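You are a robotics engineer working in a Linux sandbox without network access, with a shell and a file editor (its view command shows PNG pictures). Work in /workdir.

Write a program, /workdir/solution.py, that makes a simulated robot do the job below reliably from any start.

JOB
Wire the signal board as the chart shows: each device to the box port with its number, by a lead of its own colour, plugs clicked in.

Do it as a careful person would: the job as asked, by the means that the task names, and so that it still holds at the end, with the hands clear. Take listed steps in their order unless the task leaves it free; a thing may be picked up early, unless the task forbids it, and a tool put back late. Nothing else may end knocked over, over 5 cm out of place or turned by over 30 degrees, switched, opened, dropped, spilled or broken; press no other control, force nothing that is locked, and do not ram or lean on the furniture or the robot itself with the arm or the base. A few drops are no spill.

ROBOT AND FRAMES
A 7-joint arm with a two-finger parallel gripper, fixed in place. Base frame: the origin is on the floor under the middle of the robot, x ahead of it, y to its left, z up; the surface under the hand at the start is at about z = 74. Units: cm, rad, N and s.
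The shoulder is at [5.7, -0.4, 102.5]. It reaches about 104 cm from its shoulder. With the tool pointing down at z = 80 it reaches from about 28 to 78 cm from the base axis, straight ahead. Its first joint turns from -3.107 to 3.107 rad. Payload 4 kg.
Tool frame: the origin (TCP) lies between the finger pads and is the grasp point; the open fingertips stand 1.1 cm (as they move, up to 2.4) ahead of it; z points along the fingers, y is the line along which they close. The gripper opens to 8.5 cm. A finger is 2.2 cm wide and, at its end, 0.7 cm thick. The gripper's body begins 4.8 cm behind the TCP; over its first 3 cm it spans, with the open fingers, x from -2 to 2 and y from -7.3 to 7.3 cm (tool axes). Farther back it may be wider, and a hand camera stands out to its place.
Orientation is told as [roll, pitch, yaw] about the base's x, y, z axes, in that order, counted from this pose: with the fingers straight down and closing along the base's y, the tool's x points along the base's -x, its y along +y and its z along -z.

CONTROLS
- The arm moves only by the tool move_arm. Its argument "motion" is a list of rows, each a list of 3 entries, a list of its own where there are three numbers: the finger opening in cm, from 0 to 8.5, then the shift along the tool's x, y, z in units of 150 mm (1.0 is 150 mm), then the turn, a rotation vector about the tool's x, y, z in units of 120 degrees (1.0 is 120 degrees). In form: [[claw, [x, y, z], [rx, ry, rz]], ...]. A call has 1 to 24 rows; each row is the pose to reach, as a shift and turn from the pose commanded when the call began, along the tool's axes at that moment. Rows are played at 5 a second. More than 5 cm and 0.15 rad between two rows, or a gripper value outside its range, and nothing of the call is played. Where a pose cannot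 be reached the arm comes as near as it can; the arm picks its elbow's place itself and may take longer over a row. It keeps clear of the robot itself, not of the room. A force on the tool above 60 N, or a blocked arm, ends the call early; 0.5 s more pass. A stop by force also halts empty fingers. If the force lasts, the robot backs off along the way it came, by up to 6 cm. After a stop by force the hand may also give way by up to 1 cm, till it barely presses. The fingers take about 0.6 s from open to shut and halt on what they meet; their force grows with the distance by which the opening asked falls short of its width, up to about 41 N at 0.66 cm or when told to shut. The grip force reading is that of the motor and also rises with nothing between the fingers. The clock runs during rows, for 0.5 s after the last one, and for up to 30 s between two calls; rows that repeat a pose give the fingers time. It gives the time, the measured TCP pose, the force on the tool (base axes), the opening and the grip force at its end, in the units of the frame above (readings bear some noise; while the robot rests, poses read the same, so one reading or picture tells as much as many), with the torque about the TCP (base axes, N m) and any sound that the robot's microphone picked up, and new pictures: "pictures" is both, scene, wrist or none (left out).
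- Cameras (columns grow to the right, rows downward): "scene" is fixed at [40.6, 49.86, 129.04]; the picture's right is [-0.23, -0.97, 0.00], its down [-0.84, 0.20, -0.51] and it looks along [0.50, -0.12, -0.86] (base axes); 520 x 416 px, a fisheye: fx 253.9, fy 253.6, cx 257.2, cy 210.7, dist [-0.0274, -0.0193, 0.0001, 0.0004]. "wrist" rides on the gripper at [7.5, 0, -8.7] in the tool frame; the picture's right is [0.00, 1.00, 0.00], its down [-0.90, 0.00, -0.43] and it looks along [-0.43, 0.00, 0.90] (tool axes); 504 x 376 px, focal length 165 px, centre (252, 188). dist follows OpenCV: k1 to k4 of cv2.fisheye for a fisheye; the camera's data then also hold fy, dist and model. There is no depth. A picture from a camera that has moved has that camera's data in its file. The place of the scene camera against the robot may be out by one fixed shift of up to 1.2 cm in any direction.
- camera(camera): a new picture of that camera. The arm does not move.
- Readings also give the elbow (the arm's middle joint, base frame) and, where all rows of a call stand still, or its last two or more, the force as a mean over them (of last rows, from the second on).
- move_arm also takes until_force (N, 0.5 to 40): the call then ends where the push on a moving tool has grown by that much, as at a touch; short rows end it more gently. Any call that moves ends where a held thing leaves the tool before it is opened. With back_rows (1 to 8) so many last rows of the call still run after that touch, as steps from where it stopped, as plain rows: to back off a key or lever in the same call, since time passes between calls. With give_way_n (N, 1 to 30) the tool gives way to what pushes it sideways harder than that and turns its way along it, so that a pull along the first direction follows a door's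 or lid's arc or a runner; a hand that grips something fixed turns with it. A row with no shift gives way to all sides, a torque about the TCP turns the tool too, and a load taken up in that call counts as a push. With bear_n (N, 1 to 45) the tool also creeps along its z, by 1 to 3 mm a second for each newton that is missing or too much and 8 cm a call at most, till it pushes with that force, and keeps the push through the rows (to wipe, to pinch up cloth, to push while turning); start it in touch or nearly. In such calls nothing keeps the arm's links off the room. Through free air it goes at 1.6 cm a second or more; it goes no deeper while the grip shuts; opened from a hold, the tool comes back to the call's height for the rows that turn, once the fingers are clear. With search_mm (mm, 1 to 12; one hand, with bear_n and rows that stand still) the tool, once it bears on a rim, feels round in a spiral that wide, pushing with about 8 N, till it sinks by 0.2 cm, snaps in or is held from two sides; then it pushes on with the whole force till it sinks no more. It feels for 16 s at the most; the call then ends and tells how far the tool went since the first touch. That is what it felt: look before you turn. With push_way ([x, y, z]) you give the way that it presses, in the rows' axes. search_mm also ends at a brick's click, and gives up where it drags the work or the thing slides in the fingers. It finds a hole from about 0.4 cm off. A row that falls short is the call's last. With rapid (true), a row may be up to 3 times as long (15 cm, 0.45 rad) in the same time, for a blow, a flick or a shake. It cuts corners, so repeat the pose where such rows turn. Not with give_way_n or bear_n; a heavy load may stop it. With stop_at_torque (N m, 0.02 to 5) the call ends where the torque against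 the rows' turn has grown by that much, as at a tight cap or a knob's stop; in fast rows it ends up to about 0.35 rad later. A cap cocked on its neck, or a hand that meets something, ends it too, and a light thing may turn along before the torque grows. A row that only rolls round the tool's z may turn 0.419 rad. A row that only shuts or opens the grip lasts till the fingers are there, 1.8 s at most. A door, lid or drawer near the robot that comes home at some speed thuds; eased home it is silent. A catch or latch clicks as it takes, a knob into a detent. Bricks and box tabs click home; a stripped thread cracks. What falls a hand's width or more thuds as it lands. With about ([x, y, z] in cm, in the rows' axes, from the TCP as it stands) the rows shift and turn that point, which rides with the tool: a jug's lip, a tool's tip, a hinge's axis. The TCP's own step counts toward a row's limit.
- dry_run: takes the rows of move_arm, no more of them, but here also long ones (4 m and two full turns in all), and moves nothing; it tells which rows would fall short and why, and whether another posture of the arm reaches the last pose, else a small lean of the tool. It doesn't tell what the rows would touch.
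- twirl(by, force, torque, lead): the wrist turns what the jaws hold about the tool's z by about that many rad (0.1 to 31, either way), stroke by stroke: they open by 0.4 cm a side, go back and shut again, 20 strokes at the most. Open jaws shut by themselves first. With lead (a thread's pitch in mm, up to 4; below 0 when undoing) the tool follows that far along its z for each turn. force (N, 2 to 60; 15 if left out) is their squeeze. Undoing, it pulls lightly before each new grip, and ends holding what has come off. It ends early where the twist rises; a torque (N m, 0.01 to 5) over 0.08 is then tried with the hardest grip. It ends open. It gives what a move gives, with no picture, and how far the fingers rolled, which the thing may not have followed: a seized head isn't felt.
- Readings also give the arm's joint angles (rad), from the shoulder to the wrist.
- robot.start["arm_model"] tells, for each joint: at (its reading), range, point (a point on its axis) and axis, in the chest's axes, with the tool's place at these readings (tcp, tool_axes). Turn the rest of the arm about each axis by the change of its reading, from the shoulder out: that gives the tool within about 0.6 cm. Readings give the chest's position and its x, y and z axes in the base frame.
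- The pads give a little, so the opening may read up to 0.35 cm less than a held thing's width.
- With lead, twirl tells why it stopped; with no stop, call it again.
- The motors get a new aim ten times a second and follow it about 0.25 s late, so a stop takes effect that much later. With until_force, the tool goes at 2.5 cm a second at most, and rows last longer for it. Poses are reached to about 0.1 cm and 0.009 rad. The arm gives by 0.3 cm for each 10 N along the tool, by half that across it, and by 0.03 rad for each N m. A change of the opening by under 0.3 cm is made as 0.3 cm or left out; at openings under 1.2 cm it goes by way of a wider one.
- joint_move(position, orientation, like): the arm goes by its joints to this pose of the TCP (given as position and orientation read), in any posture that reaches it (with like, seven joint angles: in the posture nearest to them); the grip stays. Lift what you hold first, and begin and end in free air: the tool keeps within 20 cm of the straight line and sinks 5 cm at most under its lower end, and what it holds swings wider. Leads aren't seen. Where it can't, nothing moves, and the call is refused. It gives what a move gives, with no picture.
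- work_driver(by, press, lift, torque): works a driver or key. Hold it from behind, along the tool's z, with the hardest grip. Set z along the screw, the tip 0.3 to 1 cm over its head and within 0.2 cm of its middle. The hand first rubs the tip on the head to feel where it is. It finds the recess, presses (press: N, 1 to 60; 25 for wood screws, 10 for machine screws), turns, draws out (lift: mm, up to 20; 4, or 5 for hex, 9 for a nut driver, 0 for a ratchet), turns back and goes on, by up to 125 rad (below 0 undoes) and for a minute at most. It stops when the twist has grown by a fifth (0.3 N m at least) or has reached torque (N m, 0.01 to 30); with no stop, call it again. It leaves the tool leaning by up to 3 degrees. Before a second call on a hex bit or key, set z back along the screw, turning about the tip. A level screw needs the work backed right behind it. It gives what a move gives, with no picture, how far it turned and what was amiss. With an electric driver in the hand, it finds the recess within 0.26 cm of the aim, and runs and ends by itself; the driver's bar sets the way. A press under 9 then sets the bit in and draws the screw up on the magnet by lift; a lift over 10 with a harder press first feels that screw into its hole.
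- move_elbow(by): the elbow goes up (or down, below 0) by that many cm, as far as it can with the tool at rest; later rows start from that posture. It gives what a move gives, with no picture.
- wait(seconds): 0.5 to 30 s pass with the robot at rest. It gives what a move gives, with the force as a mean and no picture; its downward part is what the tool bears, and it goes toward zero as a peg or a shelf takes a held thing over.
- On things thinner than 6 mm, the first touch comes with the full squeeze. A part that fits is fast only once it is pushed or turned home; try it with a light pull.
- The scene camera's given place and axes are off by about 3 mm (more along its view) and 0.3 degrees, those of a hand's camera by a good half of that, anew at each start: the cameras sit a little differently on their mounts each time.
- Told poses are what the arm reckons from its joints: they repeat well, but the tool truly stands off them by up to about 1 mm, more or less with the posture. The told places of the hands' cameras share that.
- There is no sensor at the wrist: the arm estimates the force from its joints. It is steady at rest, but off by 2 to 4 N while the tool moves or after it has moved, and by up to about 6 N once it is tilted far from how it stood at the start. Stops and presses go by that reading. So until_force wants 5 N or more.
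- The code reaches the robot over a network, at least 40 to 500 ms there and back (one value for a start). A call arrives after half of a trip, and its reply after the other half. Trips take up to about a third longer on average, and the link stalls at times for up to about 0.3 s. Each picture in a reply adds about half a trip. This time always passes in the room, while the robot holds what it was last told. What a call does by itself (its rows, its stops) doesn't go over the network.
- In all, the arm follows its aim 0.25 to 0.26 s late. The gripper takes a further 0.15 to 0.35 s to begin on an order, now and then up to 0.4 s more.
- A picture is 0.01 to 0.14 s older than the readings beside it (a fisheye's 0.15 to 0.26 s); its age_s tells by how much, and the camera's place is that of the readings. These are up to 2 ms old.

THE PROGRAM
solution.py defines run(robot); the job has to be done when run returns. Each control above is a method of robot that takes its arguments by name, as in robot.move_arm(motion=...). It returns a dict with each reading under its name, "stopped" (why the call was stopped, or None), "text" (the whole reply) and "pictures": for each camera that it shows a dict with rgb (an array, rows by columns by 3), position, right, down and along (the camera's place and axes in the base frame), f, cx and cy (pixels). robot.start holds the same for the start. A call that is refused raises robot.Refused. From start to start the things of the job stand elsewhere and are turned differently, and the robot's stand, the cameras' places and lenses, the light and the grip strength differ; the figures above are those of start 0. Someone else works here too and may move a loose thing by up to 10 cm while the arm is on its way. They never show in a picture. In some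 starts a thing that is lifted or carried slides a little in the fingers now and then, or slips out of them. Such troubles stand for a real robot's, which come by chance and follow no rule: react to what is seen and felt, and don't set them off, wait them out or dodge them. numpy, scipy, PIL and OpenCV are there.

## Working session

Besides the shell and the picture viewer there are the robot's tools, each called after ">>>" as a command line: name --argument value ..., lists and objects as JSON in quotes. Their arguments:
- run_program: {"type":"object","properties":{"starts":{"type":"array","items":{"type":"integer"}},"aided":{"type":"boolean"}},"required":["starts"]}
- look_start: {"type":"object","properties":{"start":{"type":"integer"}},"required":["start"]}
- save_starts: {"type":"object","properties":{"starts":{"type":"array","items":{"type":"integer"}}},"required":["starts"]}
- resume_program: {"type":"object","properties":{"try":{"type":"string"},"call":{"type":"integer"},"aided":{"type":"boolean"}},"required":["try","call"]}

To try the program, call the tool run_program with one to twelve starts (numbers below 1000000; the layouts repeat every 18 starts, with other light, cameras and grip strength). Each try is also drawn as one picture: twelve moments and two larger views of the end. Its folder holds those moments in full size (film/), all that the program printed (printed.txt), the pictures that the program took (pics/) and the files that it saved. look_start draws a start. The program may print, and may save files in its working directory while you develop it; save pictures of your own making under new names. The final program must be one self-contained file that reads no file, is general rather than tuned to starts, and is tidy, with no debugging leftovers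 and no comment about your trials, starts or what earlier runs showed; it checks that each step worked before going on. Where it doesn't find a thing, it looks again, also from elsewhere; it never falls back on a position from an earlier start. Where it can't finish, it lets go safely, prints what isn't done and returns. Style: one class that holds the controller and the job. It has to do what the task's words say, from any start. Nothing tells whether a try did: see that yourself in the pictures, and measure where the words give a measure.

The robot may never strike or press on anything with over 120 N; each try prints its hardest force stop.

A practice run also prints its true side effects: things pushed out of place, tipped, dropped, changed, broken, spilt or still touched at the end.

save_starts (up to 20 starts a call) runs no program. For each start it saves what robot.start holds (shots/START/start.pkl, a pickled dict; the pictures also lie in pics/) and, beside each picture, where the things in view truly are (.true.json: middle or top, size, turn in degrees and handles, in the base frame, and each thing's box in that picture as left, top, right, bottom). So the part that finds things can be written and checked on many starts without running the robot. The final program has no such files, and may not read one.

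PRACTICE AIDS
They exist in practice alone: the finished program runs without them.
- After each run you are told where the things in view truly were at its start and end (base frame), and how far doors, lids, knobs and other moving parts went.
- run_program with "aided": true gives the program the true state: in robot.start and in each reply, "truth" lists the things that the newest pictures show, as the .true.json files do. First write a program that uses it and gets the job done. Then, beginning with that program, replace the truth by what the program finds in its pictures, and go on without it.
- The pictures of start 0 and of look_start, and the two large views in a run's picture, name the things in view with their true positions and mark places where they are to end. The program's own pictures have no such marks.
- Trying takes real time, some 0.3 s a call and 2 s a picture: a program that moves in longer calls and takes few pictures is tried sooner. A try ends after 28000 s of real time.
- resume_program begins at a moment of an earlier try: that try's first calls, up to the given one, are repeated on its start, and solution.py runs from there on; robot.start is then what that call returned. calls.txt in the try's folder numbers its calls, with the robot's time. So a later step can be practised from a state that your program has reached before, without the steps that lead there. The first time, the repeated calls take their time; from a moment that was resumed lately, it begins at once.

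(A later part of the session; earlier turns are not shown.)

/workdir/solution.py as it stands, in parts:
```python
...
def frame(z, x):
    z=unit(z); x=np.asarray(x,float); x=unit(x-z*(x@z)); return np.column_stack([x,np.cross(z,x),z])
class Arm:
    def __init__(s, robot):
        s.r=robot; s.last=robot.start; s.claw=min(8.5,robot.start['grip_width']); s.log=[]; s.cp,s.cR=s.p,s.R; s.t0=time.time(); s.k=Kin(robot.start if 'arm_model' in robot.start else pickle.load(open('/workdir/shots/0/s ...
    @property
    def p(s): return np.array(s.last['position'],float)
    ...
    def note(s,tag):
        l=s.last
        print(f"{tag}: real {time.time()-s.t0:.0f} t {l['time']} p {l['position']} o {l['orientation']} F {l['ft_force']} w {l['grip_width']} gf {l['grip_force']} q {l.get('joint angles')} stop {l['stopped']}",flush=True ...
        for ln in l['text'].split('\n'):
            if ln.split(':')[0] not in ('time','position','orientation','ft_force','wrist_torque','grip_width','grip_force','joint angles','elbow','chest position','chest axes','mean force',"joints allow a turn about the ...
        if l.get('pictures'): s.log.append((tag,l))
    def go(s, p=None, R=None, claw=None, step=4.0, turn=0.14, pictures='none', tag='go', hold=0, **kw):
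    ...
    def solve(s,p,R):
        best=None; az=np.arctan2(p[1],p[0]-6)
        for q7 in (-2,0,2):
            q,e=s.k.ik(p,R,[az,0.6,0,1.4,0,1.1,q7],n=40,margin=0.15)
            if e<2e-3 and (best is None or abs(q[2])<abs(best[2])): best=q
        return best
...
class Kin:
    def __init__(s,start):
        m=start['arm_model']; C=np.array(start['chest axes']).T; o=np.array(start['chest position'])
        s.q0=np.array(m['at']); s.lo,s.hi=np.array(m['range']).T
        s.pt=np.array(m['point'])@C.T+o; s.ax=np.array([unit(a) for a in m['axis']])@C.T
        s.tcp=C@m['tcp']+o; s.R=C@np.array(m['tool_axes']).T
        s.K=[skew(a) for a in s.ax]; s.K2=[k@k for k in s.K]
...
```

View /workdir/v/s.png

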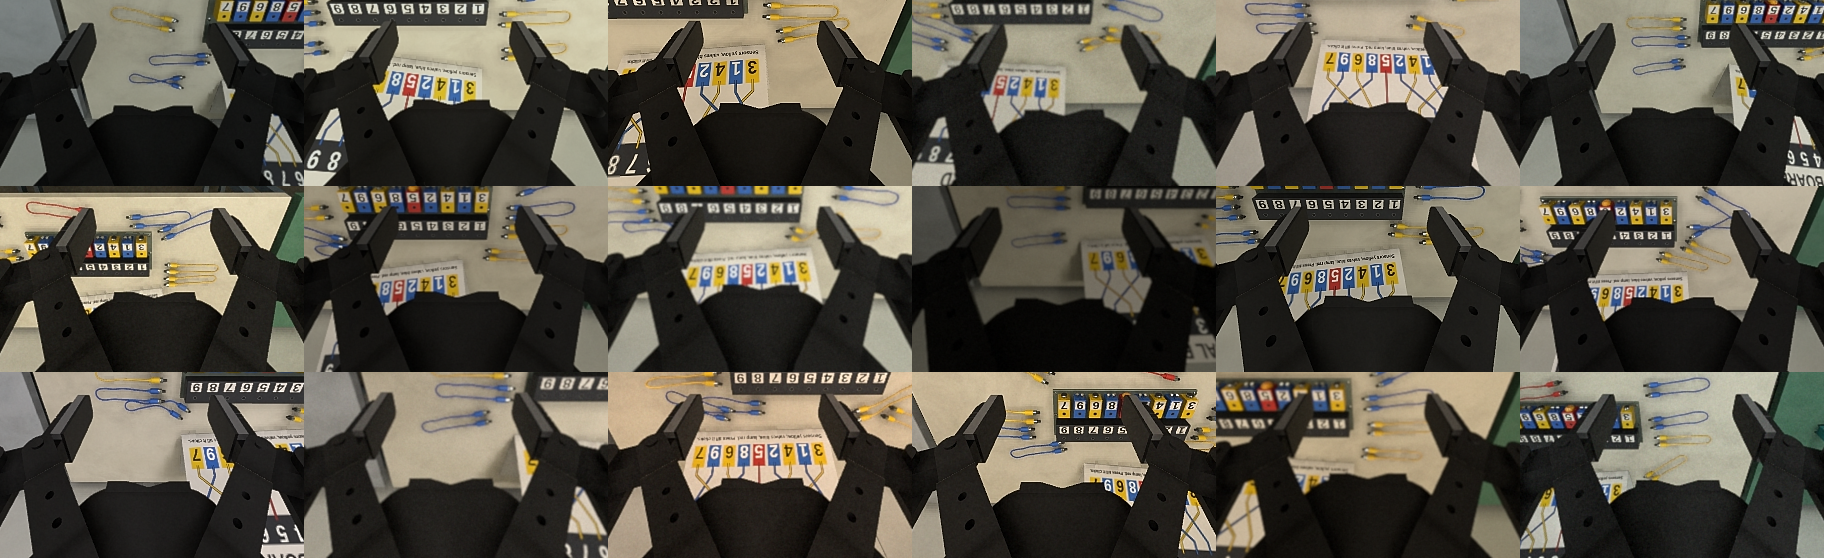

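```bash
mkdir -p /workdir/src; cd /workdir/src; cat > 00_head.py <<'E'
"""Wires the signal board: each device to the box port with its number.

Lengths are in cm, angles in rad, forces in N.  The board's frame has its origin
in the socket of the middle device, u towards the box, v to the left and w up.
"""
from types import SimpleNamespace as Record

import cv2
import numpy as np
from scipy.optimize import least_squares, linear_sum_assignment
from scipy.spatial.transform import Rotation

UP = np.array([0.0, 0.0, 1.0])
DOWN_AXES = np.diag([1.0, -1.0, -1.0])      # fingers down, camera on the far side
TOLD_AXES = np.diag([-1.0, 1.0, -1.0])      # the pose that orientations are told from

# The board, in its own frame.
SLOTS = 9
PITCH = 4.2
BOARD_HEIGHT = 4.0
PORT_U = 9.1
PORT_LABEL_U = 5.9
DEVICE_LABEL_U = -2.8
LABEL_SIZE = 2.7
DEVICE_SPAN = (-4.35, 1.6, 1.6)             # from u, to u, half width
BOX_SPAN = (4.25, 10.85, 19.0)
PLATE_SPAN = (-5.9, 11.2, 20.3)

# A plug along its axis, from the middle of its coloured barrel.
PLUG_RADIUS = 0.8
TIP = 3.1
PIN_LENGTH = 1.0
TAIL = -2.25
CABLE_LENGTH = 30.0
COLOURS = ("yellow", "blue", "red")

# The hand, in the tool frame.
FINGER_END = 2.4
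FINGER_HALF_WIDTH = 1.1
READY = 2.9                                 # opening that fits between the plugs of a pair


class Trouble(Exception):
    """A step did not work out; the message says which."""


def unit(v):
    v = np.asarray(v, float)
    return v / np.maximum(np.linalg.norm(v, axis=-1, keepdims=True), 1e-9)


def length(v):
    return np.linalg.norm(v, axis=-1)


def wrap(angle):
    return (angle + np.pi) % (2 * np.pi) - np.pi


def level(heading):
    """The level unit vector with this heading."""
    return np.array([np.cos(heading), np.sin(heading), 0.0])


def ramp(x, low, high):
    return np.clip((x - low) / (high - low), 0.0, 1.0)


def turn(vector):
    return Rotation.from_rotvec(vector).as_matrix()


def turn_between(start, end):
    """The rotation vector, in base axes, that takes one set of axes to another."""
    return Rotation.from_matrix(end @ np.swapaxes(start, -1, -2)).as_rotvec()


def attitude(angles):
    """Tool axes from [heading of the camera's side, lean of the fingers towards it, roll]."""
    angles = np.asarray(angles, float) * [1, -1, 1]
    flat = Rotation.from_euler("ZYX", angles.reshape(-1, 3)).as_matrix() @ DOWN_AXES
    return flat.reshape(angles.shape[:-1] + (3, 3))


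def angles_of(axes):
    return Rotation.from_matrix(axes @ DOWN_AXES).as_euler("ZYX") * [1, -1, 1]


def axes_from(z, x):
    """Tool axes with this z, and x as near to the given one as it can be."""
    z = unit(z)
    x = unit(x - z * np.dot(x, z))
    return np.column_stack([x, np.cross(z, x), z])


def segment_distance(points, a, b):
    share = np.clip((points - a) @ (b - a) / max(np.dot(b - a, b - a), 1e-9), 0, 1)
    return length(points - a - share[..., None] * (b - a))


def box_distance(points, low, high):
    out = np.maximum(np.asarray(low) - points, points - np.asarray(high))
    return length(np.maximum(out, 0)) + np.minimum(out.max(-1), 0)


def sample(image, pixels):
    """Interpolated values of an image at an array of (column, row) positions."""
    flat = np.asarray(pixels, np.float32).reshape(-1, 2)
    count = len(flat)
    flat = np.concatenate([flat, np.zeros((-count % 1024, 2), np.float32)]).reshape(-1, 1024, 2)
    values = cv2.remap(image, flat, None, cv2.INTER_LINEAR, borderMode=cv2.BORDER_CONSTANT)
    return values.reshape((-1,) + image.shape[2:])[:count].reshape(pixels.shape[:-1] + image.shape[2:])


class SignalBoardJob:
    """The arm's controller and the wiring job."""

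    def __init__(self, robot):
        self.robot = robot
        self.board = None
        self.chart = None
        self.table = 74.0
        self.seated = {}
        self.loose = []
        self.note(robot.start)
        self.aim = (self.position, self.axes)
        self.opening = min(8.5, robot.start["grip_width"])
        self.read_arm_model(robot.start)
        self.read_camera_mount(robot.start["pictures"]["wrist"])

E
cat > 10_kin.py <<'E'
    # ------------------------------------------------------------ kinematics

    def read_arm_model(self, start):
        model = start["arm_model"]
        chest, origin = np.array(start["chest axes"]).T, np.array(start["chest position"])
        axis = unit(model["axis"]) @ chest.T
        cross = np.array([np.cross(np.eye(3), a) for a in axis])
        low, high = np.array(model["range"]).T
        self.arm = Record(
            zero=np.array(model["at"]), low=low, high=high, axis=axis,
            cross=cross, cross2=cross @ cross,
            point=np.array(model["point"]) @ chest.T + origin,
            tcp=chest @ model["tcp"] + origin, axes=chest @ np.array(model["tool_axes"]).T)

    def forward(self, joints):
        """TCP, tool axes, joint points and joint axes for each row of joint angles."""
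        arm, count = self.arm, len(joints)
        change = joints - arm.zero
        steps = (np.eye(3) + np.sin(change)[..., None, None] * arm.cross
                 + (1 - np.cos(change))[..., None, None] * arm.cross2)
        rotation, shift = np.tile(np.eye(3), (count, 1, 1)), np.zeros((count, 3))
        points, axes = np.zeros((count, 7, 3)), np.zeros((count, 7, 3))
        for i in range(7):
            points[:, i] = rotation @ arm.point[i] + shift
            axes[:, i] = rotation @ arm.axis[i]
            rotation = rotation @ steps[:, i]
            shift = points[:, i] - rotation @ arm.point[i]
        return rotation @ arm.tcp + shift, rotation @ arm.axes, points, axes

    def approach_joints(self, joints, positions, axes, rounds, margin=0.02, relax=0.0):
        """Least-motion steps towards the poses, as the arm makes them; gives joints and misses."""
        low, high = self.arm.low + margin, self.arm.high - margin
        for done in range(rounds + 1):
            tcp, tool, points, joint_axes = self.forward(joints)
            error = np.hstack([(positions - tcp) / 30, turn_between(tool, axes)])
            miss = length(error)
            if done == rounds:
                return joints, miss
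            error *= np.minimum(1, 0.4 / np.maximum(miss, 1e-9))[:, None]
            swing = np.cross(joint_axes, tcp[:, None] - points) / 30
            jacobian = np.concatenate([swing, joint_axes], 2).transpose(0, 2, 1)
            wish = np.zeros_like(joints)
            if done < rounds - 4:
                wish[:, 2] = -relax * joints[:, 2]
            free = np.ones_like(joints)
            for _ in range(2):
                usable = jacobian * free[:, None]
                rest = error - (usable @ wish[..., None])[..., 0]
                gram = usable @ usable.transpose(0, 2, 1) + 1e-3 * np.eye(6)
                step = wish * free + (usable.transpose(0, 2, 1) @ np.linalg.solve(gram, rest[..., None]))[..., 0]
                blocked = ((joints + step < low) | (joints + step > high)) & (free > 0)
                if not blocked.any():
                    break
                free[blocked] = 0
            joints = np.clip(joints + step, low, high)

    def postures(self, positions, axes):
        """Elbow-up joint angles for each pose, and how awkward they are (inf: out of reach)."""
        away = positions - self.arm.point[0]
        azimuth = np.arctan2(away[:, 1], away[:, 0])
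        seeds = np.tile([0.0, 0.7, 0.0, 1.3, 0.0, 1.1, 0.0], (len(positions), 1))
        seeds[:, 0] = azimuth
        seeds[:, 6] = np.clip(wrap(angles_of(axes)[:, 0] - azimuth), -2.6, 2.6)
        joints, miss = self.approach_joints(seeds, positions, axes, 26, margin=0.1, relax=0.3)
        return joints, np.where(miss < 0.003, self.awkwardness(joints), np.inf)

    def awkwardness(self, joints):
        """Grows near joint limits, with a straight wrist or elbow, and with the elbow aside."""
        room = np.minimum(joints - self.arm.low, self.arm.high - joints)
        return (ramp(room, 0.4, 0.0).sum(-1) + 2 * ramp(np.abs(joints[..., 5]), 0.45, 0.1)
                + 1.5 * ramp(joints[..., 3], 0.55, 0.15) + 0.5 * joints[..., 2] ** 2)

    def follow(self, joints, positions, axes):
        """Joint angles along paths (path, step, ...) and whether the arm can keep to each."""
        joints = np.array(np.broadcast_to(joints, (len(positions), 7)))
        track, sound = [], np.ones(len(positions), bool)
        for step in range(positions.shape[1]):
            after, miss = self.approach_joints(joints, positions[:, step], axes[:, step], 3)
            sound &= (miss < 0.006) & (np.abs(after - joints).max(1) < 0.9)
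            track.append(after)
            joints = after
        return np.stack(track, 1), sound

    # ------------------------------------------------------------- clearance

    @staticmethod
    def hand_balls(opening):
        """Balls (x, y, z, radius) that fill the hand; the first 24 are the finger pads."""
        half, pads, rest = opening / 2, [], []
        end = FINGER_END - 1.3 * (opening / 8.5) ** 3
        for side in (-1, 1):
            for x in (-0.8, 0.0, 0.8):
                for z, radius in ((0.33, 0.35), (1.1, 0.42), (2.0, 0.46), (3.0, 0.5)):
                    pads.append((x * (1.1 - radius) / 0.8, side * (half + radius), end - z, radius))
            knuckle = 5.3 + 0.17 * half
            for x in (-0.6, 0.6):
                rest.append((x, side * (half + 0.7), end - 4.5, 0.8))
                for share in (0.0, 0.33, 0.67, 1.0):
                    y = half + 2.3 + share * (knuckle - half - 2.3)
                    rest.append((x, side * y, end - 5.1 - 4.4 * share, 0.85))
            rest += [(x, side * (0.5 * half + 0.8), z, 0.8) for x in (-1.1, 1.1) for z in (-4.0, -5.8)]
            rest += [(0, side * 2.4, -8.8, 2.1), (0, side * 0.8, -7.0, 2.0)]
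            rest += [(-4.6, side * 0.8, z, 1.35) for z in (-10.1, -12.0)]
            rest += [(6.9, side * y, -16.0, 1.8) for y in (1.0, 3.0)]
        rest += [(0, 0, z, 3.9) for z in (-13.0, -16.5, -20.0, -24.0)]
        rest += [(0, 0, -30.0, 5.2), (8.7, 0, -10.5, 1.95), (5.5, 0, -12.2, 1.0)]
        return np.array(pads + rest)

    def hand_at(self, positions, axes, opening):
        balls = self.hand_balls(opening)
        return positions[..., None, :] + balls[:, :3] @ np.swapaxes(axes, -1, -2), balls[:, 3]

    def to_board(self, points):
        return (points - self.board.origin) @ self.board.axes

    def from_board(self, points):
        return self.board.origin + np.asarray(points, float) @ self.board.axes.T

    def fixture_gap(self, points):
        """Distance to the board, the plugs in it, the chart and the benches next door."""
        if self.board is None:
            return points[..., 2] - self.table - 10
        local = self.to_board(points)
        gap = np.maximum(64 - np.abs(local[..., 1]), local[..., 2] - 12)
        row = (DEVICE_SPAN[0], DEVICE_SPAN[1], PITCH * (SLOTS - 1) / 2 + DEVICE_SPAN[2])
        fittings = (DEVICE_SPAN[0] - 1.4, DEVICE_SPAN[0], row[2])
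        for (near, far, half), top in ((row, 0), (BOX_SPAN, 0), (fittings, -0.7), (PLATE_SPAN, -3.4)):
            gap = np.minimum(gap, box_distance(local, (near, -half, -9), (far, half, top)))
        for socket in self.seated:
            u, v, _ = self.socket_local(socket)
            aside = np.hypot(local[..., 0] - u, local[..., 1] - v)
            gap = np.minimum(gap, np.hypot(aside, np.maximum(local[..., 2] - 3.2, 0)) - 0.9)
        if self.chart is not None:
            on_chart = (points - self.chart.origin) @ self.chart.axes
            gap = np.minimum(gap, box_distance(on_chart, self.chart.low, self.chart.high))
        return gap

    def arm_gap(self, joints):
        """Least distance of the forearm from the table and the fixtures."""
        points = self.forward(joints.reshape(-1, 7))[2]
        shares = np.linspace(0, 1, 4)[:, None]
        forearm = points[:, None, 3] * (1 - shares) + points[:, None, 5] * shares
        gap = np.minimum(self.fixture_gap(forearm), forearm[..., 2] - self.table - 4)
        return (gap.min(1) - 5.5).reshape(joints.shape[:-1])

    def tangle(self, points, radii):
        """How deep balls reach into the space that the plugged leads take up."""
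        depth = np.zeros(points.shape[:-1])
        for centre, reach in self.arches():
            depth = np.maximum(depth, radii + reach - length(points - centre))
        return depth

    def arches(self):
        return []

E
cat > 20_motion.py <<'E'
    # ---------------------------------------------------------------- motion

    def note(self, reply):
        self.reply = reply
        self.position = np.array(reply["position"], float)
        self.axes = Rotation.from_euler("xyz", reply["orientation"]).as_matrix() @ TOLD_AXES
        self.joints = np.array(reply["joint angles"], float)

    def play(self, poses, opening=None, **options):
        """Plays poses as rows; False where the arm was stopped or fell short."""
        if opening is not None:
            self.opening = opening
        for first in range(0, len(poses), 24):
            position, axes = self.aim
            chunk = poses[first:first + 24]
            rows = [[float(self.opening), (axes.T @ (p - position) / 15).tolist(),
                     (axes.T @ turn_between(axes, a) / np.radians(120)).tolist()] for p, a in chunk]
            self.note(self.robot.move_arm(motion=rows, **options))
            if self.reply["stopped"] or "out of reach" in self.reply["text"]:
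                self.aim = (self.position, self.axes)
                return False
            self.aim = chunk[-1]
        return True

    def line(self, position, axes=None, step=3.0, start=None):
        """Poses along a straight line from the commanded pose."""
        from_position, from_axes = self.aim if start is None else start
        vector = np.zeros(3) if axes is None else turn_between(from_axes, axes)
        count = int(max(1, np.ceil(length(position - from_position) / step), np.ceil(length(vector) / 0.13)))
        return [(from_position + (position - from_position) * k / count, turn(vector * k / count) @ from_axes)
                for k in range(1, count + 1)]

    def glide(self, position, axes=None, step=3.0, rest=0, **options):
        poses = self.line(position, axes, step)
        return self.play(poses + poses[-1:] * rest, **options)

    def grip(self, opening):
        self.play([self.aim] * 3, opening=opening)
        return self.reply["grip_width"]

    def station(self, position, axes):
        """A pose as [x, y, z, heading, lean, roll], its heading unwound as the last joint needs it."""
        angles = angles_of(axes)
        away = position - self.arm.point[0]
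        azimuth = np.arctan2(away[1], away[0])
        angles[0] = azimuth + wrap(angles[0] - azimuth)
        return np.concatenate([position, angles])

    def here(self):
        station = self.station(*self.aim)
        azimuth = np.arctan2(station[1] - self.arm.point[0, 1], station[0] - self.arm.point[0, 0])
        station[3] += 2 * np.pi * np.round((azimuth + self.joints[6] - station[3]) / (2 * np.pi))
        return station

    @staticmethod
    def spread(stations, count=None, step=4.5):
        """Evenly timed stations along a chain of them, at the speed that rows allow."""
        stations = np.array(stations)
        legs = np.diff(stations, axis=0)
        rows = np.maximum(length(legs[:, :3]) / step, (length(legs[:, 3:5]) + np.abs(legs[:, 5])) / 0.14) + 1e-6
        if count is None:
            rows = np.ceil(rows - 1e-3) + 1e-6
            count = max(1, int(rows.sum()))
        clock = np.concatenate([[0], np.cumsum(rows)])
        times = np.linspace(0, clock[-1], count + 1)[1:]
        return np.column_stack([np.interp(times, clock, column) for column in stations.T]), clock[-1]

    def rate_routes(self, chains, joints, count=28):
        """Cost of each chain of stations (inf: not possible) and the joint angles at its end."""
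        spread = [self.spread(chain, count) for chain in chains]
        stations = np.array([s for s, _ in spread])
        axes = attitude(stations[..., 3:])
        track, sound = self.follow(joints, stations[..., :3], axes)
        cost = np.full(len(chains), np.inf)
        if sound.any():
            points, radii = self.hand_at(stations[sound, :, :3], axes[sound], min(self.opening, READY))
            gap = (np.minimum(self.fixture_gap(points), points[..., 2] - self.table - 1.5) - radii).min(2)
            allowed = np.minimum(1.5, np.minimum(gap[:, :1], gap[:, -1:]) - 0.3)
            clear = (gap > np.maximum(allowed, 0)).all(1) & (self.arm_gap(track[sound]) > 1).all(1)
            rows = np.array([r for _, r in spread])[sound]
            brush = self.tangle(points, radii).max(2).mean(1) * rows
            awkward = self.awkwardness(track[sound])
            cost[sound] = np.where(clear, rows + 3 * brush + 4 * awkward.max(1) + 6 * awkward[:, -1], np.inf)
        return cost, track[:, -1]

    def raised(self, station, height, pull, upright):
        """The station at that height, drawn towards the robot and stood more upright."""
        out = station.copy()
        out[2] = max(station[2], self.table + height)
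        out[:2] -= pull * unit(station[:2] - self.arm.point[0, :2])
        out[4:] *= 1 - upright
        return out

    def routes(self, start, goal):
        """Chains of stations that lead from start to goal, directly or over the top."""
        chains = [[start, goal]]
        for height in (12, 20, 28):
            for pull in (0, 10, 20):
                for upright in (0, 1):
                    ends = [self.raised(s, height, pull * ramp(length(s[:2]), 40, 60), upright) for s in (start, goal)]
                    chains.append([start, ends[0], ends[1], goal])
                    chains.append([start, (ends[0] + ends[1]) / 2, goal])
        return chains

    def play_stations(self, chain, rest=0, step=4.5, **options):
        stations = self.spread(chain, step=step)[0]
        poses = list(zip(stations[:, :3], attitude(stations[:, 3:])))
        return self.play(poses + poses[-1:] * rest, **options)

    def swing(self, position, axes, joints):
        """A joint move in free air to a pose in the given posture."""
        orientation = Rotation.from_matrix(axes @ TOLD_AXES).as_euler("xyz")
        try:
            self.note(self.robot.joint_move(position=position.tolist(), orientation=orientation.tolist(),
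                                            like=joints.tolist()))
        except self.robot.Refused:
            return False
        self.aim = (self.position, self.axes)
        return not self.reply["stopped"]

    def raise_elbow(self):
        try:
            self.note(self.robot.move_elbow(by=30))
        except self.robot.Refused:
            return
        self.aim = (self.position, self.axes)

    def travel(self, position, axes, rest=1):
        """Moves the hand through free air to a pose; False if there is no way."""
        goal = self.station(position, axes)
        for attempt in range(3):
            chains = self.routes(self.here(), goal)
            cost, ends = self.rate_routes(chains, self.joints)
            best = int(np.argmin(cost))
            drifted = attempt == 0 and abs(self.joints[2]) > 0.5 and abs(ends[best, 2]) > 0.8
            if np.isfinite(cost[best]) and not drifted:
                if self.play_stations(chains[best], rest):
                    return True
            else:
                self.raise_elbow()
        return False

    def take_ready_posture(self):
        """Brings the arm, from any posture, to the elbow-up one with the camera on the far side."""
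        for position in (np.array([42.0, 0.5 * self.position[1], self.table + 32]), self.position + 4 * UP):
            for heading in (0.0, np.sign(self.joints[6]) * 1.5):
                axes = attitude([heading, 0.2, 0])
                joints, awkward = self.postures(position[None], axes[None])
                if np.isfinite(awkward[0]) and self.swing(position, axes, joints[0]):
                    return
        self.raise_elbow()

E
cat > 30_pictures.py <<'E'
    # -------------------------------------------------------------- pictures

    def read_camera_mount(self, picture):
        axes = np.column_stack([picture["right"], picture["down"], picture["along"]])
        self.mount = Record(position=self.axes.T @ (picture["position"] - self.position),
                            axes=Rotation.from_matrix(self.axes.T @ axes).as_matrix())

    def shoot(self):
        """A wrist picture with the tool's pose and a mask of what the hand does not hide."""
        reply = self.robot.camera(camera="wrist")
        if "position" in reply:
            self.note(reply)
        picture = reply["pictures"]["wrist"]
        rgb = np.asarray(picture["rgb"], np.float32)
        rows, columns = np.indices(rgb.shape[:2])
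        free = rows < picture["cy"] + 4 + 0.6 * np.maximum(np.abs(columns - picture["cx"]) - 50, 0)
        return Record(rgb=rgb, free=free.astype(np.float32), f=picture["f"], tcp=self.position, tool=self.axes,
                      centre=np.array([picture["cx"], picture["cy"]]) - 0.5)

    def eye(self, shot, mount=None):
        mount = mount or self.mount
        return shot.tcp + shot.tool @ mount.position, shot.tool @ mount.axes

    def project(self, shot, points, mount=None):
        position, axes = self.eye(shot, mount)
        local = (points - position) @ axes
        return shot.centre + shot.f * local[..., :2] / np.maximum(local[..., 2:], 1e-3)

    def rays(self, shot, pixels):
        flat = (pixels - shot.centre) / shot.f
        return unit(np.concatenate([flat, np.ones_like(flat[..., :1])], -1) @ self.eye(shot)[1].T)

    def look(self, target, distance, heading, lean=0.0, roll=0.0, strict=1.0):
        """Takes a picture of a point from about this distance and attitude; None if it can't."""
        wishes = [(dh, dl, dr, dd) for dh in (0, -0.5, 0.5, -1.0, 1.0, -1.6, 1.6) for dl in (0, 0.25, 0.5, 0.75, -0.25)
                  for dr in (0, -0.25, 0.25, -0.5, 0.5) for dd in (0, 4, 9)]
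        wishes = np.array(wishes)
        axes = attitude(np.array([heading, lean, roll]) + wishes[:, :3])
        positions = target - (distance + wishes[:, 3:]) * axes[:, :, 2] - axes @ self.mount.position
        cost = strict * np.abs(wishes) @ [1.2, 3.0, 3.0, 0.25]
        points, radii = self.hand_at(positions, axes, READY)
        gap = (np.minimum(self.fixture_gap(points), points[..., 2] - self.table - 2) - radii).min(1)
        cost += np.where(gap > 1.5, 0, np.inf) + self.tangle(points, radii).max(1)
        cost += self.postures(positions, axes)[1]
        for k in np.argsort(cost)[:3]:
            if np.isfinite(cost[k]) and self.travel(positions[k], axes[k], rest=2):
                return self.shoot()
        return None

E
cat > 40_board.py <<'E'
    # ----------------------------------------------------------------- board

    @staticmethod
    def slot_v(slot):
        return PITCH * ((SLOTS - 1) / 2 - slot)

    def socket_local(self, socket):
        row, slot = socket
        return np.array([PORT_U if row == "port" else 0.0, self.slot_v(slot), 0.0])

    def socket_point(self, socket):
        return self.from_board(self.socket_local(socket))

    @staticmethod
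    def saturation(rgb):
        return (rgb.max(-1) - rgb.min(-1)) / (rgb.max(-1) + 10)

    def spot_board(self, shot):
        """Rough board pose from one picture, by matching its pattern from above; None if unseen."""
        scale = 3.0
        u, v = np.meshgrid(np.arange(-6, 12, 1 / scale), np.arange(-21, 21, 1 / scale), indexing="ij")
        across = np.abs((v + PITCH / 2) % PITCH - PITCH / 2)
        in_row = np.abs(v) < PITCH * SLOTS / 2
        device = in_row & (across < DEVICE_SPAN[2]) & (u > DEVICE_SPAN[0]) & (u < DEVICE_SPAN[1])
        label = in_row & (across < LABEL_SIZE / 2) & (
            np.minimum(np.abs(u - PORT_LABEL_U), np.abs(u - DEVICE_LABEL_U)) < LABEL_SIZE / 2)
        box = in_row & (u > BOX_SPAN[0]) & (u < BOX_SPAN[1])
        grey = np.where(label, 0.7, np.where(box, 0.15, np.where(device, 0.5, np.where(in_row, 0.45, 0.8))))
        patterns = [cv2.GaussianBlur(p.astype(np.float32), (0, 0), 1) for p in (grey, device & ~label)]
        a, b = np.meshgrid(np.arange(-38, 38, 1 / scale), np.arange(-55, 55, 1 / scale), indexing="ij")
        images = (shot.rgb.mean(-1) * shot.free, self.saturation(shot.rgb) * shot.free)
        best = (0.9, None)
        for height in self.table + BOARD_HEIGHT + np.array([0.0, -2.0, 2.0]):
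            for heading in np.radians(np.arange(-30, 31, 2)):
                axes = turn(heading * UP)
                points = np.array([60.0, 0, height]) + np.stack([a, b, 0 * a], -1) @ axes.T
                pixels = self.project(shot, points)
                score = sum(cv2.matchTemplate(sample(image, pixels), pattern, cv2.TM_CCOEFF_NORMED)
                            for image, pattern in zip(images, patterns))
                peak = np.unravel_index(np.argmax(score), score.shape)
                if score[peak] > best[0]:
                    best = (score[peak], Record(origin=points[peak] + axes @ [6, 21, 0], axes=axes))
        return best[1]

E
cat > ../dev_common.py <<'E'


import pickle, time, sys, traceback
np.set_printoptions(precision=2, suppress=True, linewidth=200)
LOG = open("log.txt", "w")
class DevBase(SignalBoardJob):
    def __init__(self, robot):
        self.t0 = time.time(); self.shots = []; self.calls = 0
        if "arm_model" not in robot.start:
            first = pickle.load(open("/workdir/shots/%d/start.pkl" % START, "rb"))
            real = robot.start
            robot.start = first
            super().__init__(robot)
            robot.start = real
            self.note(real); self.aim = (self.position, self.axes); self.opening = real["grip_width"]
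        else:
            super().__init__(robot)
    def log(self, *a):
        print("[%5.0f %4.0f]" % (self.reply["time"], time.time() - self.t0), *a, file=LOG, flush=True)
    def shoot(self):
        s = super().shoot()
        self.shots.append(Record(rgb=s.rgb.astype(np.uint8), f=s.f, tcp=s.tcp, tool=s.tool, centre=s.centre, time=self.reply["time"], joints=self.joints))
        s.id = len(self.shots) - 1
        return s
    def play(self, poses, opening=None, **o):
        ok = super().play(poses, opening, **o)
        if not ok and not ("until_force" in o and self.reply["stopped"]):
            self.log("play failed:", self.position, self.joints, [l[:160] for l in self.reply["text"].split("\n") if l.startswith(("stopped", "out of"))])
        return ok
    def swing(self, p, a, j):
        t = self.reply["time"]; q = self.joints
        ok = super().swing(p, a, j); self.log("swing", ok, q, "->", self.joints, "want", j, "%.1fs" % (self.reply["time"] - t)); return ok
    def raise_elbow(self):
        t = self.reply["time"]; q = self.joints; p = self.position
        super().raise_elbow(); self.log("elbow", q, "->", self.joints, self.position - p, "%.1fs" % (self.reply["time"] - t))
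    def dump(self, **extra):
        pickle.dump(dict(shots=self.shots, board=self.board, mount=self.mount, chart=self.chart, **extra), open("dump.pkl", "wb"))
E
cat > ../build.sh <<'E'
#!/bin/bash
# build.sh            -> final solution.py ; build.sh dev_file -> dev solution.py
cd /workdir
cat $(ls src/*.py | grep -v 99_) > core.py
if [ -z "$1" ]; then cat core.py src/99_tail.py > solution.py; else cat core.py dev_common.py "$1" > solution.py; fi
python3 -m py_compile solution.py
E
chmod +x ../build.sh; cd ..; cat > d_survey.py <<'E'
def run(robot):
    j = DevBase(robot)
    try:
        j.take_ready_posture()
        j.grip(READY)
        s = j.look(np.array([58., 5, 78]), 38, 0, 0.35)
        j.board = j.spot_board(s); j.log("board", j.board)
        B = j.from_board
        for t, d, h, l, r in (((3, 0, 0), 23, 0, 0.1, 0), ((3, 8, 0), 20, 1.5, -0.25, 0), ((3, 4, 0), 20, 1.5, 0.35, 0), ((3, 0, 0), 20, 0, 0.65, 0), ((3, -4, 0), 20, -1.5, 0.35, 0), ((3, -8, 0), 20, -1.5, -0.25, 0)):
            s = j.look(B(t), d, h, l, r); j.log("cal", j.position, angles_of(j.axes), j.joints)
        for t in ((-6, -30, -4), (18, -30, -4), (26, 0, -4), (18, 32, -4), (-6, 32, -4), (-11, 0, -4)):
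            s = j.look(B(t), 28, 0, 0.1); j.log("scan", j.position, angles_of(j.axes), j.joints)
        j.raise_elbow()
    except Exception:
        traceback.print_exc()
    j.dump()
E
./build.sh d_survey.py; python3 - <<'E'
import pickle,time,numpy as np
from core import *
class R: pass
r=R(); r.start=pickle.load(open('shots/0/start.pkl','rb'))
j=SignalBoardJob(r)
t=time.time(); print(j.postures(np.array([[42,0,106.]]),attitude([[0,.2,0]])),time.time()-t, j.here(), j.forward(j.joints[None])[0])
ch=j.routes(j.here(),j.station(np.array([50,20,90.]),attitude([-1.5,.5,0])));t=time.time();print(j.rate_routes(ch,j.joints)[0].round(),time.time()-t)
E
```

```text
(array([[-4.45169862e-03, -1.18963233e-02, -6.22240483e-04,
         1.84737402e+00, -8.52759078e-04,  1.10609412e+00,
         4.43648907e-03]]), array([1.9359161e-07])) 0.015735864639282227 [ 36.28       -28.2        105.22        -3.14359265  -0.
   0.        ] [[ 36.29919789 -28.19548627 105.22379281]]
[13. 13. 13. 16. 13. 15. 13. 17. 13. 18. 14. 17. 13. 14. 13. 16. 13. 16.
 13. 17. 13. 18. 14. 17. 14. 16. 13. 16. 13. 17. 14. 17. 13. 19. 14. 18.
 14.] 0.1088569164276123
```

>>> run_program --starts '[14,15]' --aided true

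```text
start 14: the program ran to its end; ended at 71 s after 36 calls; force stops 3, the hardest at 82 N; side effects: none; picture: runs/010_start14/film.png
truly, at the start (base frame, cm): yellow lead middle [65.8, 33.3, 74.3]; yellow plug middle [69.3, 24.2, 74.8], turned 109.0 degrees; yellow plug middle [72.4, 25.5, 74.8], turned -171.0 degrees; blue lead middle [41.5, 46.1, 74.3]; blue plug middle [43.5, 36.2, 74.8], turned 68.0 degrees; blue plug middle [46.6, 37.5, 74.8], turned 173.0 degrees; yellow lead middle [74.9, 42.9, 74.3]; yellow plug middle [69.3, 34.5, 74.8], turned -17.0 degrees; yellow plug middle [72.4, 33.1, 74.8], turned 133.0 degrees; blue lead middle [51.9, 41.5, 74.3]; blue plug middle [51.1, 31.5, 74.8], turned 52.0 degrees; blue plug middle [54.4, 31.8, 74.8], turned 157.0 degrees; red lead middle [42.5, -1.8, 74.3]; red plug middle [37.8, 6.7, 74.8], turned -112.0 degrees; red plug middle [40.8, 8.3, 74.8], turned -15.0 degrees; blue lead middle [68.1, -16.0, 74.4]
truly, at the end (base frame, cm): yellow lead middle [65.8, 33.3, 74.3]; yellow plug middle [69.3, 24.2, 74.8], turned 109.0 degrees; yellow plug middle [72.4, 25.5, 74.8], turned -171.0 degrees; blue lead middle [41.5, 46.1, 74.3]; blue plug middle [43.5, 36.2, 74.8], turned 68.0 degrees; blue plug middle [46.6, 37.5, 74.8], turned 173.0 degrees; yellow lead middle [74.9, 42.9, 74.3]; yellow plug middle [69.3, 34.5, 74.8], turned -17.0 degrees; yellow plug middle [72.4, 33.1, 74.8], turned 133.0 degrees; blue lead middle [51.9, 41.5, 74.3]; blue plug middle [51.1, 31.5, 74.8], turned 52.0 degrees; blue plug middle [54.4, 31.8, 74.8], turned 157.0 degrees; red lead middle [42.5, -1.8, 74.3]; blue lead middle [68.1, -16.0, 74.4]; blue plug middle [66.9, -6.1, 74.8],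 turned -176.0 degrees; blue plug middle [70.4, -6.2, 74.8], turned -13.0 degrees

start 15: the program ran to its end; ended at 58 s after 29 calls; force stops 0; side effects: none; picture: runs/010_start15/film.png
truly, at the start (base frame, cm): yellow lead middle [77.0, 38.5, 74.3]; yellow plug middle [75.3, 28.5, 74.8], turned 100.0 degrees; yellow plug middle [78.7, 28.5, 74.8], turned 161.0 degrees; blue lead middle [61.4, 40.4, 74.3]; blue plug middle [56.8, 31.5, 74.8], turned 29.0 degrees; blue plug middle [60.0, 30.5, 74.8], turned 134.0 degrees; yellow lead middle [82.9, 28.7, 74.3]; blue lead middle [69.7, 40.7, 74.3]; blue plug middle [67.3, 30.9, 74.8], turned 43.0 degrees; blue plug middle [70.7, 30.6, 74.8], turned 148.0 degrees; red lead middle [52.5, 4.0, 74.3]; red plug middle [53.4, 14.1, 74.8], turned -167.0 degrees; red plug middle [56.7, 13.2, 74.8], turned -41.0 degrees; blue lead middle [76.9, -36.5, 74.3]; blue plug middle [75.1, -26.6, 74.8], turned -75.0 degrees; blue plug middle [78.5, -26.5, 74.8], turned -49.0 degrees
truly, at the end (base frame, cm): yellow lead middle [77.0, 38.5, 74.3]; yellow plug middle [75.3, 28.5, 74.8], turned 100.0 degrees; yellow plug middle [78.7, 28.5, 74.8], turned 161.0 degrees; blue lead middle [61.4, 40.4, 74.3]; blue plug middle [56.8, 31.5, 74.8], turned 29.0 degrees; blue plug middle [60.0, 30.5, 74.8], turned 134.0 degrees; yellow lead middle [82.9, 28.7, 74.3]; yellow plug middle [80.5, 18.9, 74.8], turned 105.0 degrees; yellow plug middle [83.8, 18.6, 74.8], turned 155.0 degrees; blue lead middle [69.7, 40.7, 74.3]; blue plug middle [67.3, 30.9, 74.8], turned 43.0 degrees; blue plug middle [70.7, 30.6, 74.8], turned 148.0 degrees; red lead middle [52.5, 4.0, 74.3]; red plug middle [53.4, 14.1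, 74.8], turned -167.0 degrees; red plug middle [56.7, 13.2, 74.8], turned -41.0 degrees; yellow lead middle [70.2, -34.5, 74.3]
```

```bash
cd /workdir; for d in $(ls -d runs/* | tail -2); do echo $d; cat $d/log.txt; done
```

```text
runs/010_start14
[    7    2] swing True [ 2.11 -0.86  1.33  1.63  0.84  1.71  2.4 ] -> [ 0.11 -0.01  0.2   1.85 -0.01  1.11  0.09] want [-0.09 -0.01 -0.    1.84 -0.02  1.11  0.1 ] 7.4s
[   11    5] board namespace(origin=array([89.39, 24.42, 80.  ]), axes=array([[ 0.98,  0.21,  0.  ],
       [-0.21,  0.98,  0.  ],
       [ 0.  ,  0.  ,  1.  ]]))
[   16    8] cal [80.24 23.78 91.07] [0.01 0.35 0.  ] [ 0.36  1.05  0.01  0.61  0.12  1.14 -0.38]
[   21   10] cal [87.88 22.34 87.94] [ 1.5   0.25 -0.5 ] [ 0.15  1.15 -0.34  0.65  0.31  0.82  1.08]
[   24   11] cal [84.97 20.16 87.91] [ 1.    0.35 -0.25] [ 0.17  1.12 -0.23  0.62  0.18  0.98  0.67]
[   27   13] cal [79.43 23.88 84.61] [0.   0.65 0.  ] [ 0.54  0.94  0.26  1.25  0.15  0.36 -0.57]
[   29   15] cal [80.53 18.79 88.18] [0.1  0.35 0.  ] [ 0.26  1.02 -0.01  0.79  0.08  0.99 -0.2 ]
[   34   17] cal [84.73 20.55 91.61] [-1.5  -0.25  0.5 ] [ 0.24  0.99  0.14  0.83 -0.38  0.83 -1.57]
[   39   19] scan [67.85 -3.64 94.58] [0.  0.1 0. ] [-0.09  0.74 -0.06  1.09  0.04  1.21  0.04]
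[   41   21] scan [83.55 -8.61 87.79] [0.   0.6  0.01] [-0.2   0.91 -0.12  1.16 -0.    0.48  0.16]
[   44   23] play failed: [92.09  9.26 88.98] [ 0.1   1.08  0.04  0.79 -0.12  0.59 -0.33] ['stopped in row 8: the force on the tool passed its limit at 71 N (the readings are from after the stop); the commanded pose is now the measured one']
[   45   23] play failed: [92.6  10.36 89.65] [ 0.14  1.09  0.07  0.76 -0.12  0.6  -0.41] ['stopped in row 3: the force on the tool passed its limit at 79 N (the readings are from after the stop); the commanded pose is now the measured one']
[   46   24] play failed: [93.03 11.06 90.2 ] [ 0.16  1.1   0.1   0.73 -0.12  0.63 -0.46] ['stopped in row 3: the force on the tool passed its limit at 82 N (the readings are from after the stop); the commanded pose is now the measured one']
[   51   26] play failed: [95.1   8.73 90.98] [-0.18  1.17 -0.48  0.77 -0.07  0.47  0.74] ['stopped in row 14: the arm was blocked; the commanded pose is now the measured one']
[   54   28] play failed: [95.3   8.85 90.68] [-0.17  1.17 -0.47  0.77 -0.07  0.45  0.72] ['stopped in row 4: the arm was blocked; the commanded pose is now the measured one']
[   55   28] play failed: [95.07  8.64 90.92] [-0.18  1.17 -0.48  0.76 -0.07  0.48  0.72] ['stopped in row 1: the held thing left the tool; the commanded pose is now the measured one']
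[   56   29] play failed: [94.52 12.39 92.58] [-0.01  1.07 -0.23  0.87 -0.08  0.36  0.38] ['stopped in row 3: the held thing left the tool; the commanded pose is now the measured one']
[   59   31] play failed: [92.64 17.95 89.65] [ 0.48  1.09  0.47  0.98 -0.18  0.25 -0.31] ['stopped in row 6: the arm was blocked; the commanded pose is now the measured one']
[   62   32] play failed: [92.45 18.52 89.47] [ 0.47  1.09  0.45  0.99 -0.17  0.24 -0.3 ] ['stopped in row 4: the arm was blocked; the commanded pose is now the measured one']
[   62   32] scan [92.45 18.52 89.47] [-0.01  0.91 -0.01] [ 0.47  1.09  0.45  0.99 -0.17  0.24 -0.3 ]
[   65   34] scan [90.58 39.34 88.82] [0.5  0.84 0.01] [ 0.4   1.23 -0.04  0.56 -0.1   0.51  0.17]
[   67   36] scan [75.05 48.67 87.68] [0.5  0.59 0.01] [ 0.68  1.08  0.13  0.78 -0.04  0.7  -0.13]
[   70   38] scan [69.26 26.56 94.49] [0.   0.09 0.01] [ 0.46  0.96  0.18  0.66 -0.12  1.44 -0.35]
[   71   38] elbow [ 0.46  0.96  0.18  0.66 -0.12  1.44 -0.35] -> [ 0.46  0.96  0.18  0.66 -0.12  1.44 -0.35] [-0.01  0.01 -0.04] 1.1s
runs/010_start15
[    9    2] swing True [ 0.29  0.3   0.91  1.6  -0.24  1.36 -2.5 ] -> [ 0.01  0.    0.26  1.83 -0.06  1.11  0.27] want [-0.25  0.01 -0.    1.83 -0.05  1.11  0.27] 8.7s
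[   12    5] board namespace(origin=array([93.84, 22.8 , 76.  ]), axes=array([[ 0.94,  0.34,  0.  ],
       [-0.34,  0.94,  0.  ],
       [ 0.  ,  0.  ,  1.  ]]))
[   17    8] cal [84.87 18.23 86.57] [-0.    0.35  0.25] [ 0.14  1.15 -0.03  0.58 -0.19  1.04 -0.04]
[   21   10] cal [90.72 20.95 82.14] [ 1.    0.5  -0.25] [ 0.15  1.31 -0.18  0.43 -0.02  0.88  0.8 ]
[   24   11] cal [91.91 15.67 82.95] [ 1.5   0.35 -0.5 ] [ 0.03  1.28 -0.34  0.52  0.1   0.79  1.33]
[   28   13] cal [83.83 21.81 80.61] [0.   0.65 0.  ] [ 0.53  1.09  0.4   1.1  -0.25  0.38 -0.24]
[   30   15] cal [84.47 16.92 84.17] [0.1  0.35 0.  ] [ 0.27  1.17  0.18  0.59 -0.14  1.04 -0.08]
[   34   17] cal [88.03 18.7  87.51] [-1.5  -0.25  0.5 ] [ 0.24  1.12  0.29  0.69 -0.57  0.87 -1.48]
[   39   19] scan [68.66 -3.34 90.59] [0.  0.1 0. ] [-0.05  0.8   0.02  1.11 -0.02  1.14  0.07]
[   41   20] scan [ 83.46 -11.57  83.77] [0.  0.6 0. ] [-0.24  0.97 -0.1   1.18 -0.08  0.41  0.28]
[   44   23] scan [95.81 13.96 81.92] [ 0.    0.85 -0.  ] [ 0.3   1.24  0.3   0.8  -0.13  0.29 -0.22]
[   49   25] scan [97.55 34.24 83.12] [ 1.01  0.85 -0.51] [ 0.35  1.45 -0.    0.34 -0.05  0.39  0.46]
[   54   27] scan [83.4  45.67 81.83] [0.01 0.6  0.5 ] [ 0.44  1.25 -0.07  0.69 -0.36  0.49 -0.02]
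[   57   29] scan [74.19 21.8  89.97] [0.   0.1  0.25] [ 0.22  1.01  0.04  0.72 -0.27  1.27 -0.13]
[   58   29] elbow [ 0.22  1.01  0.04  0.72 -0.27  1.27 -0.13] -> [ 0.22  1.01  0.04  0.72 -0.27  1.27 -0.13] [ 0.01  0.01 -0.01] 0.9s
```

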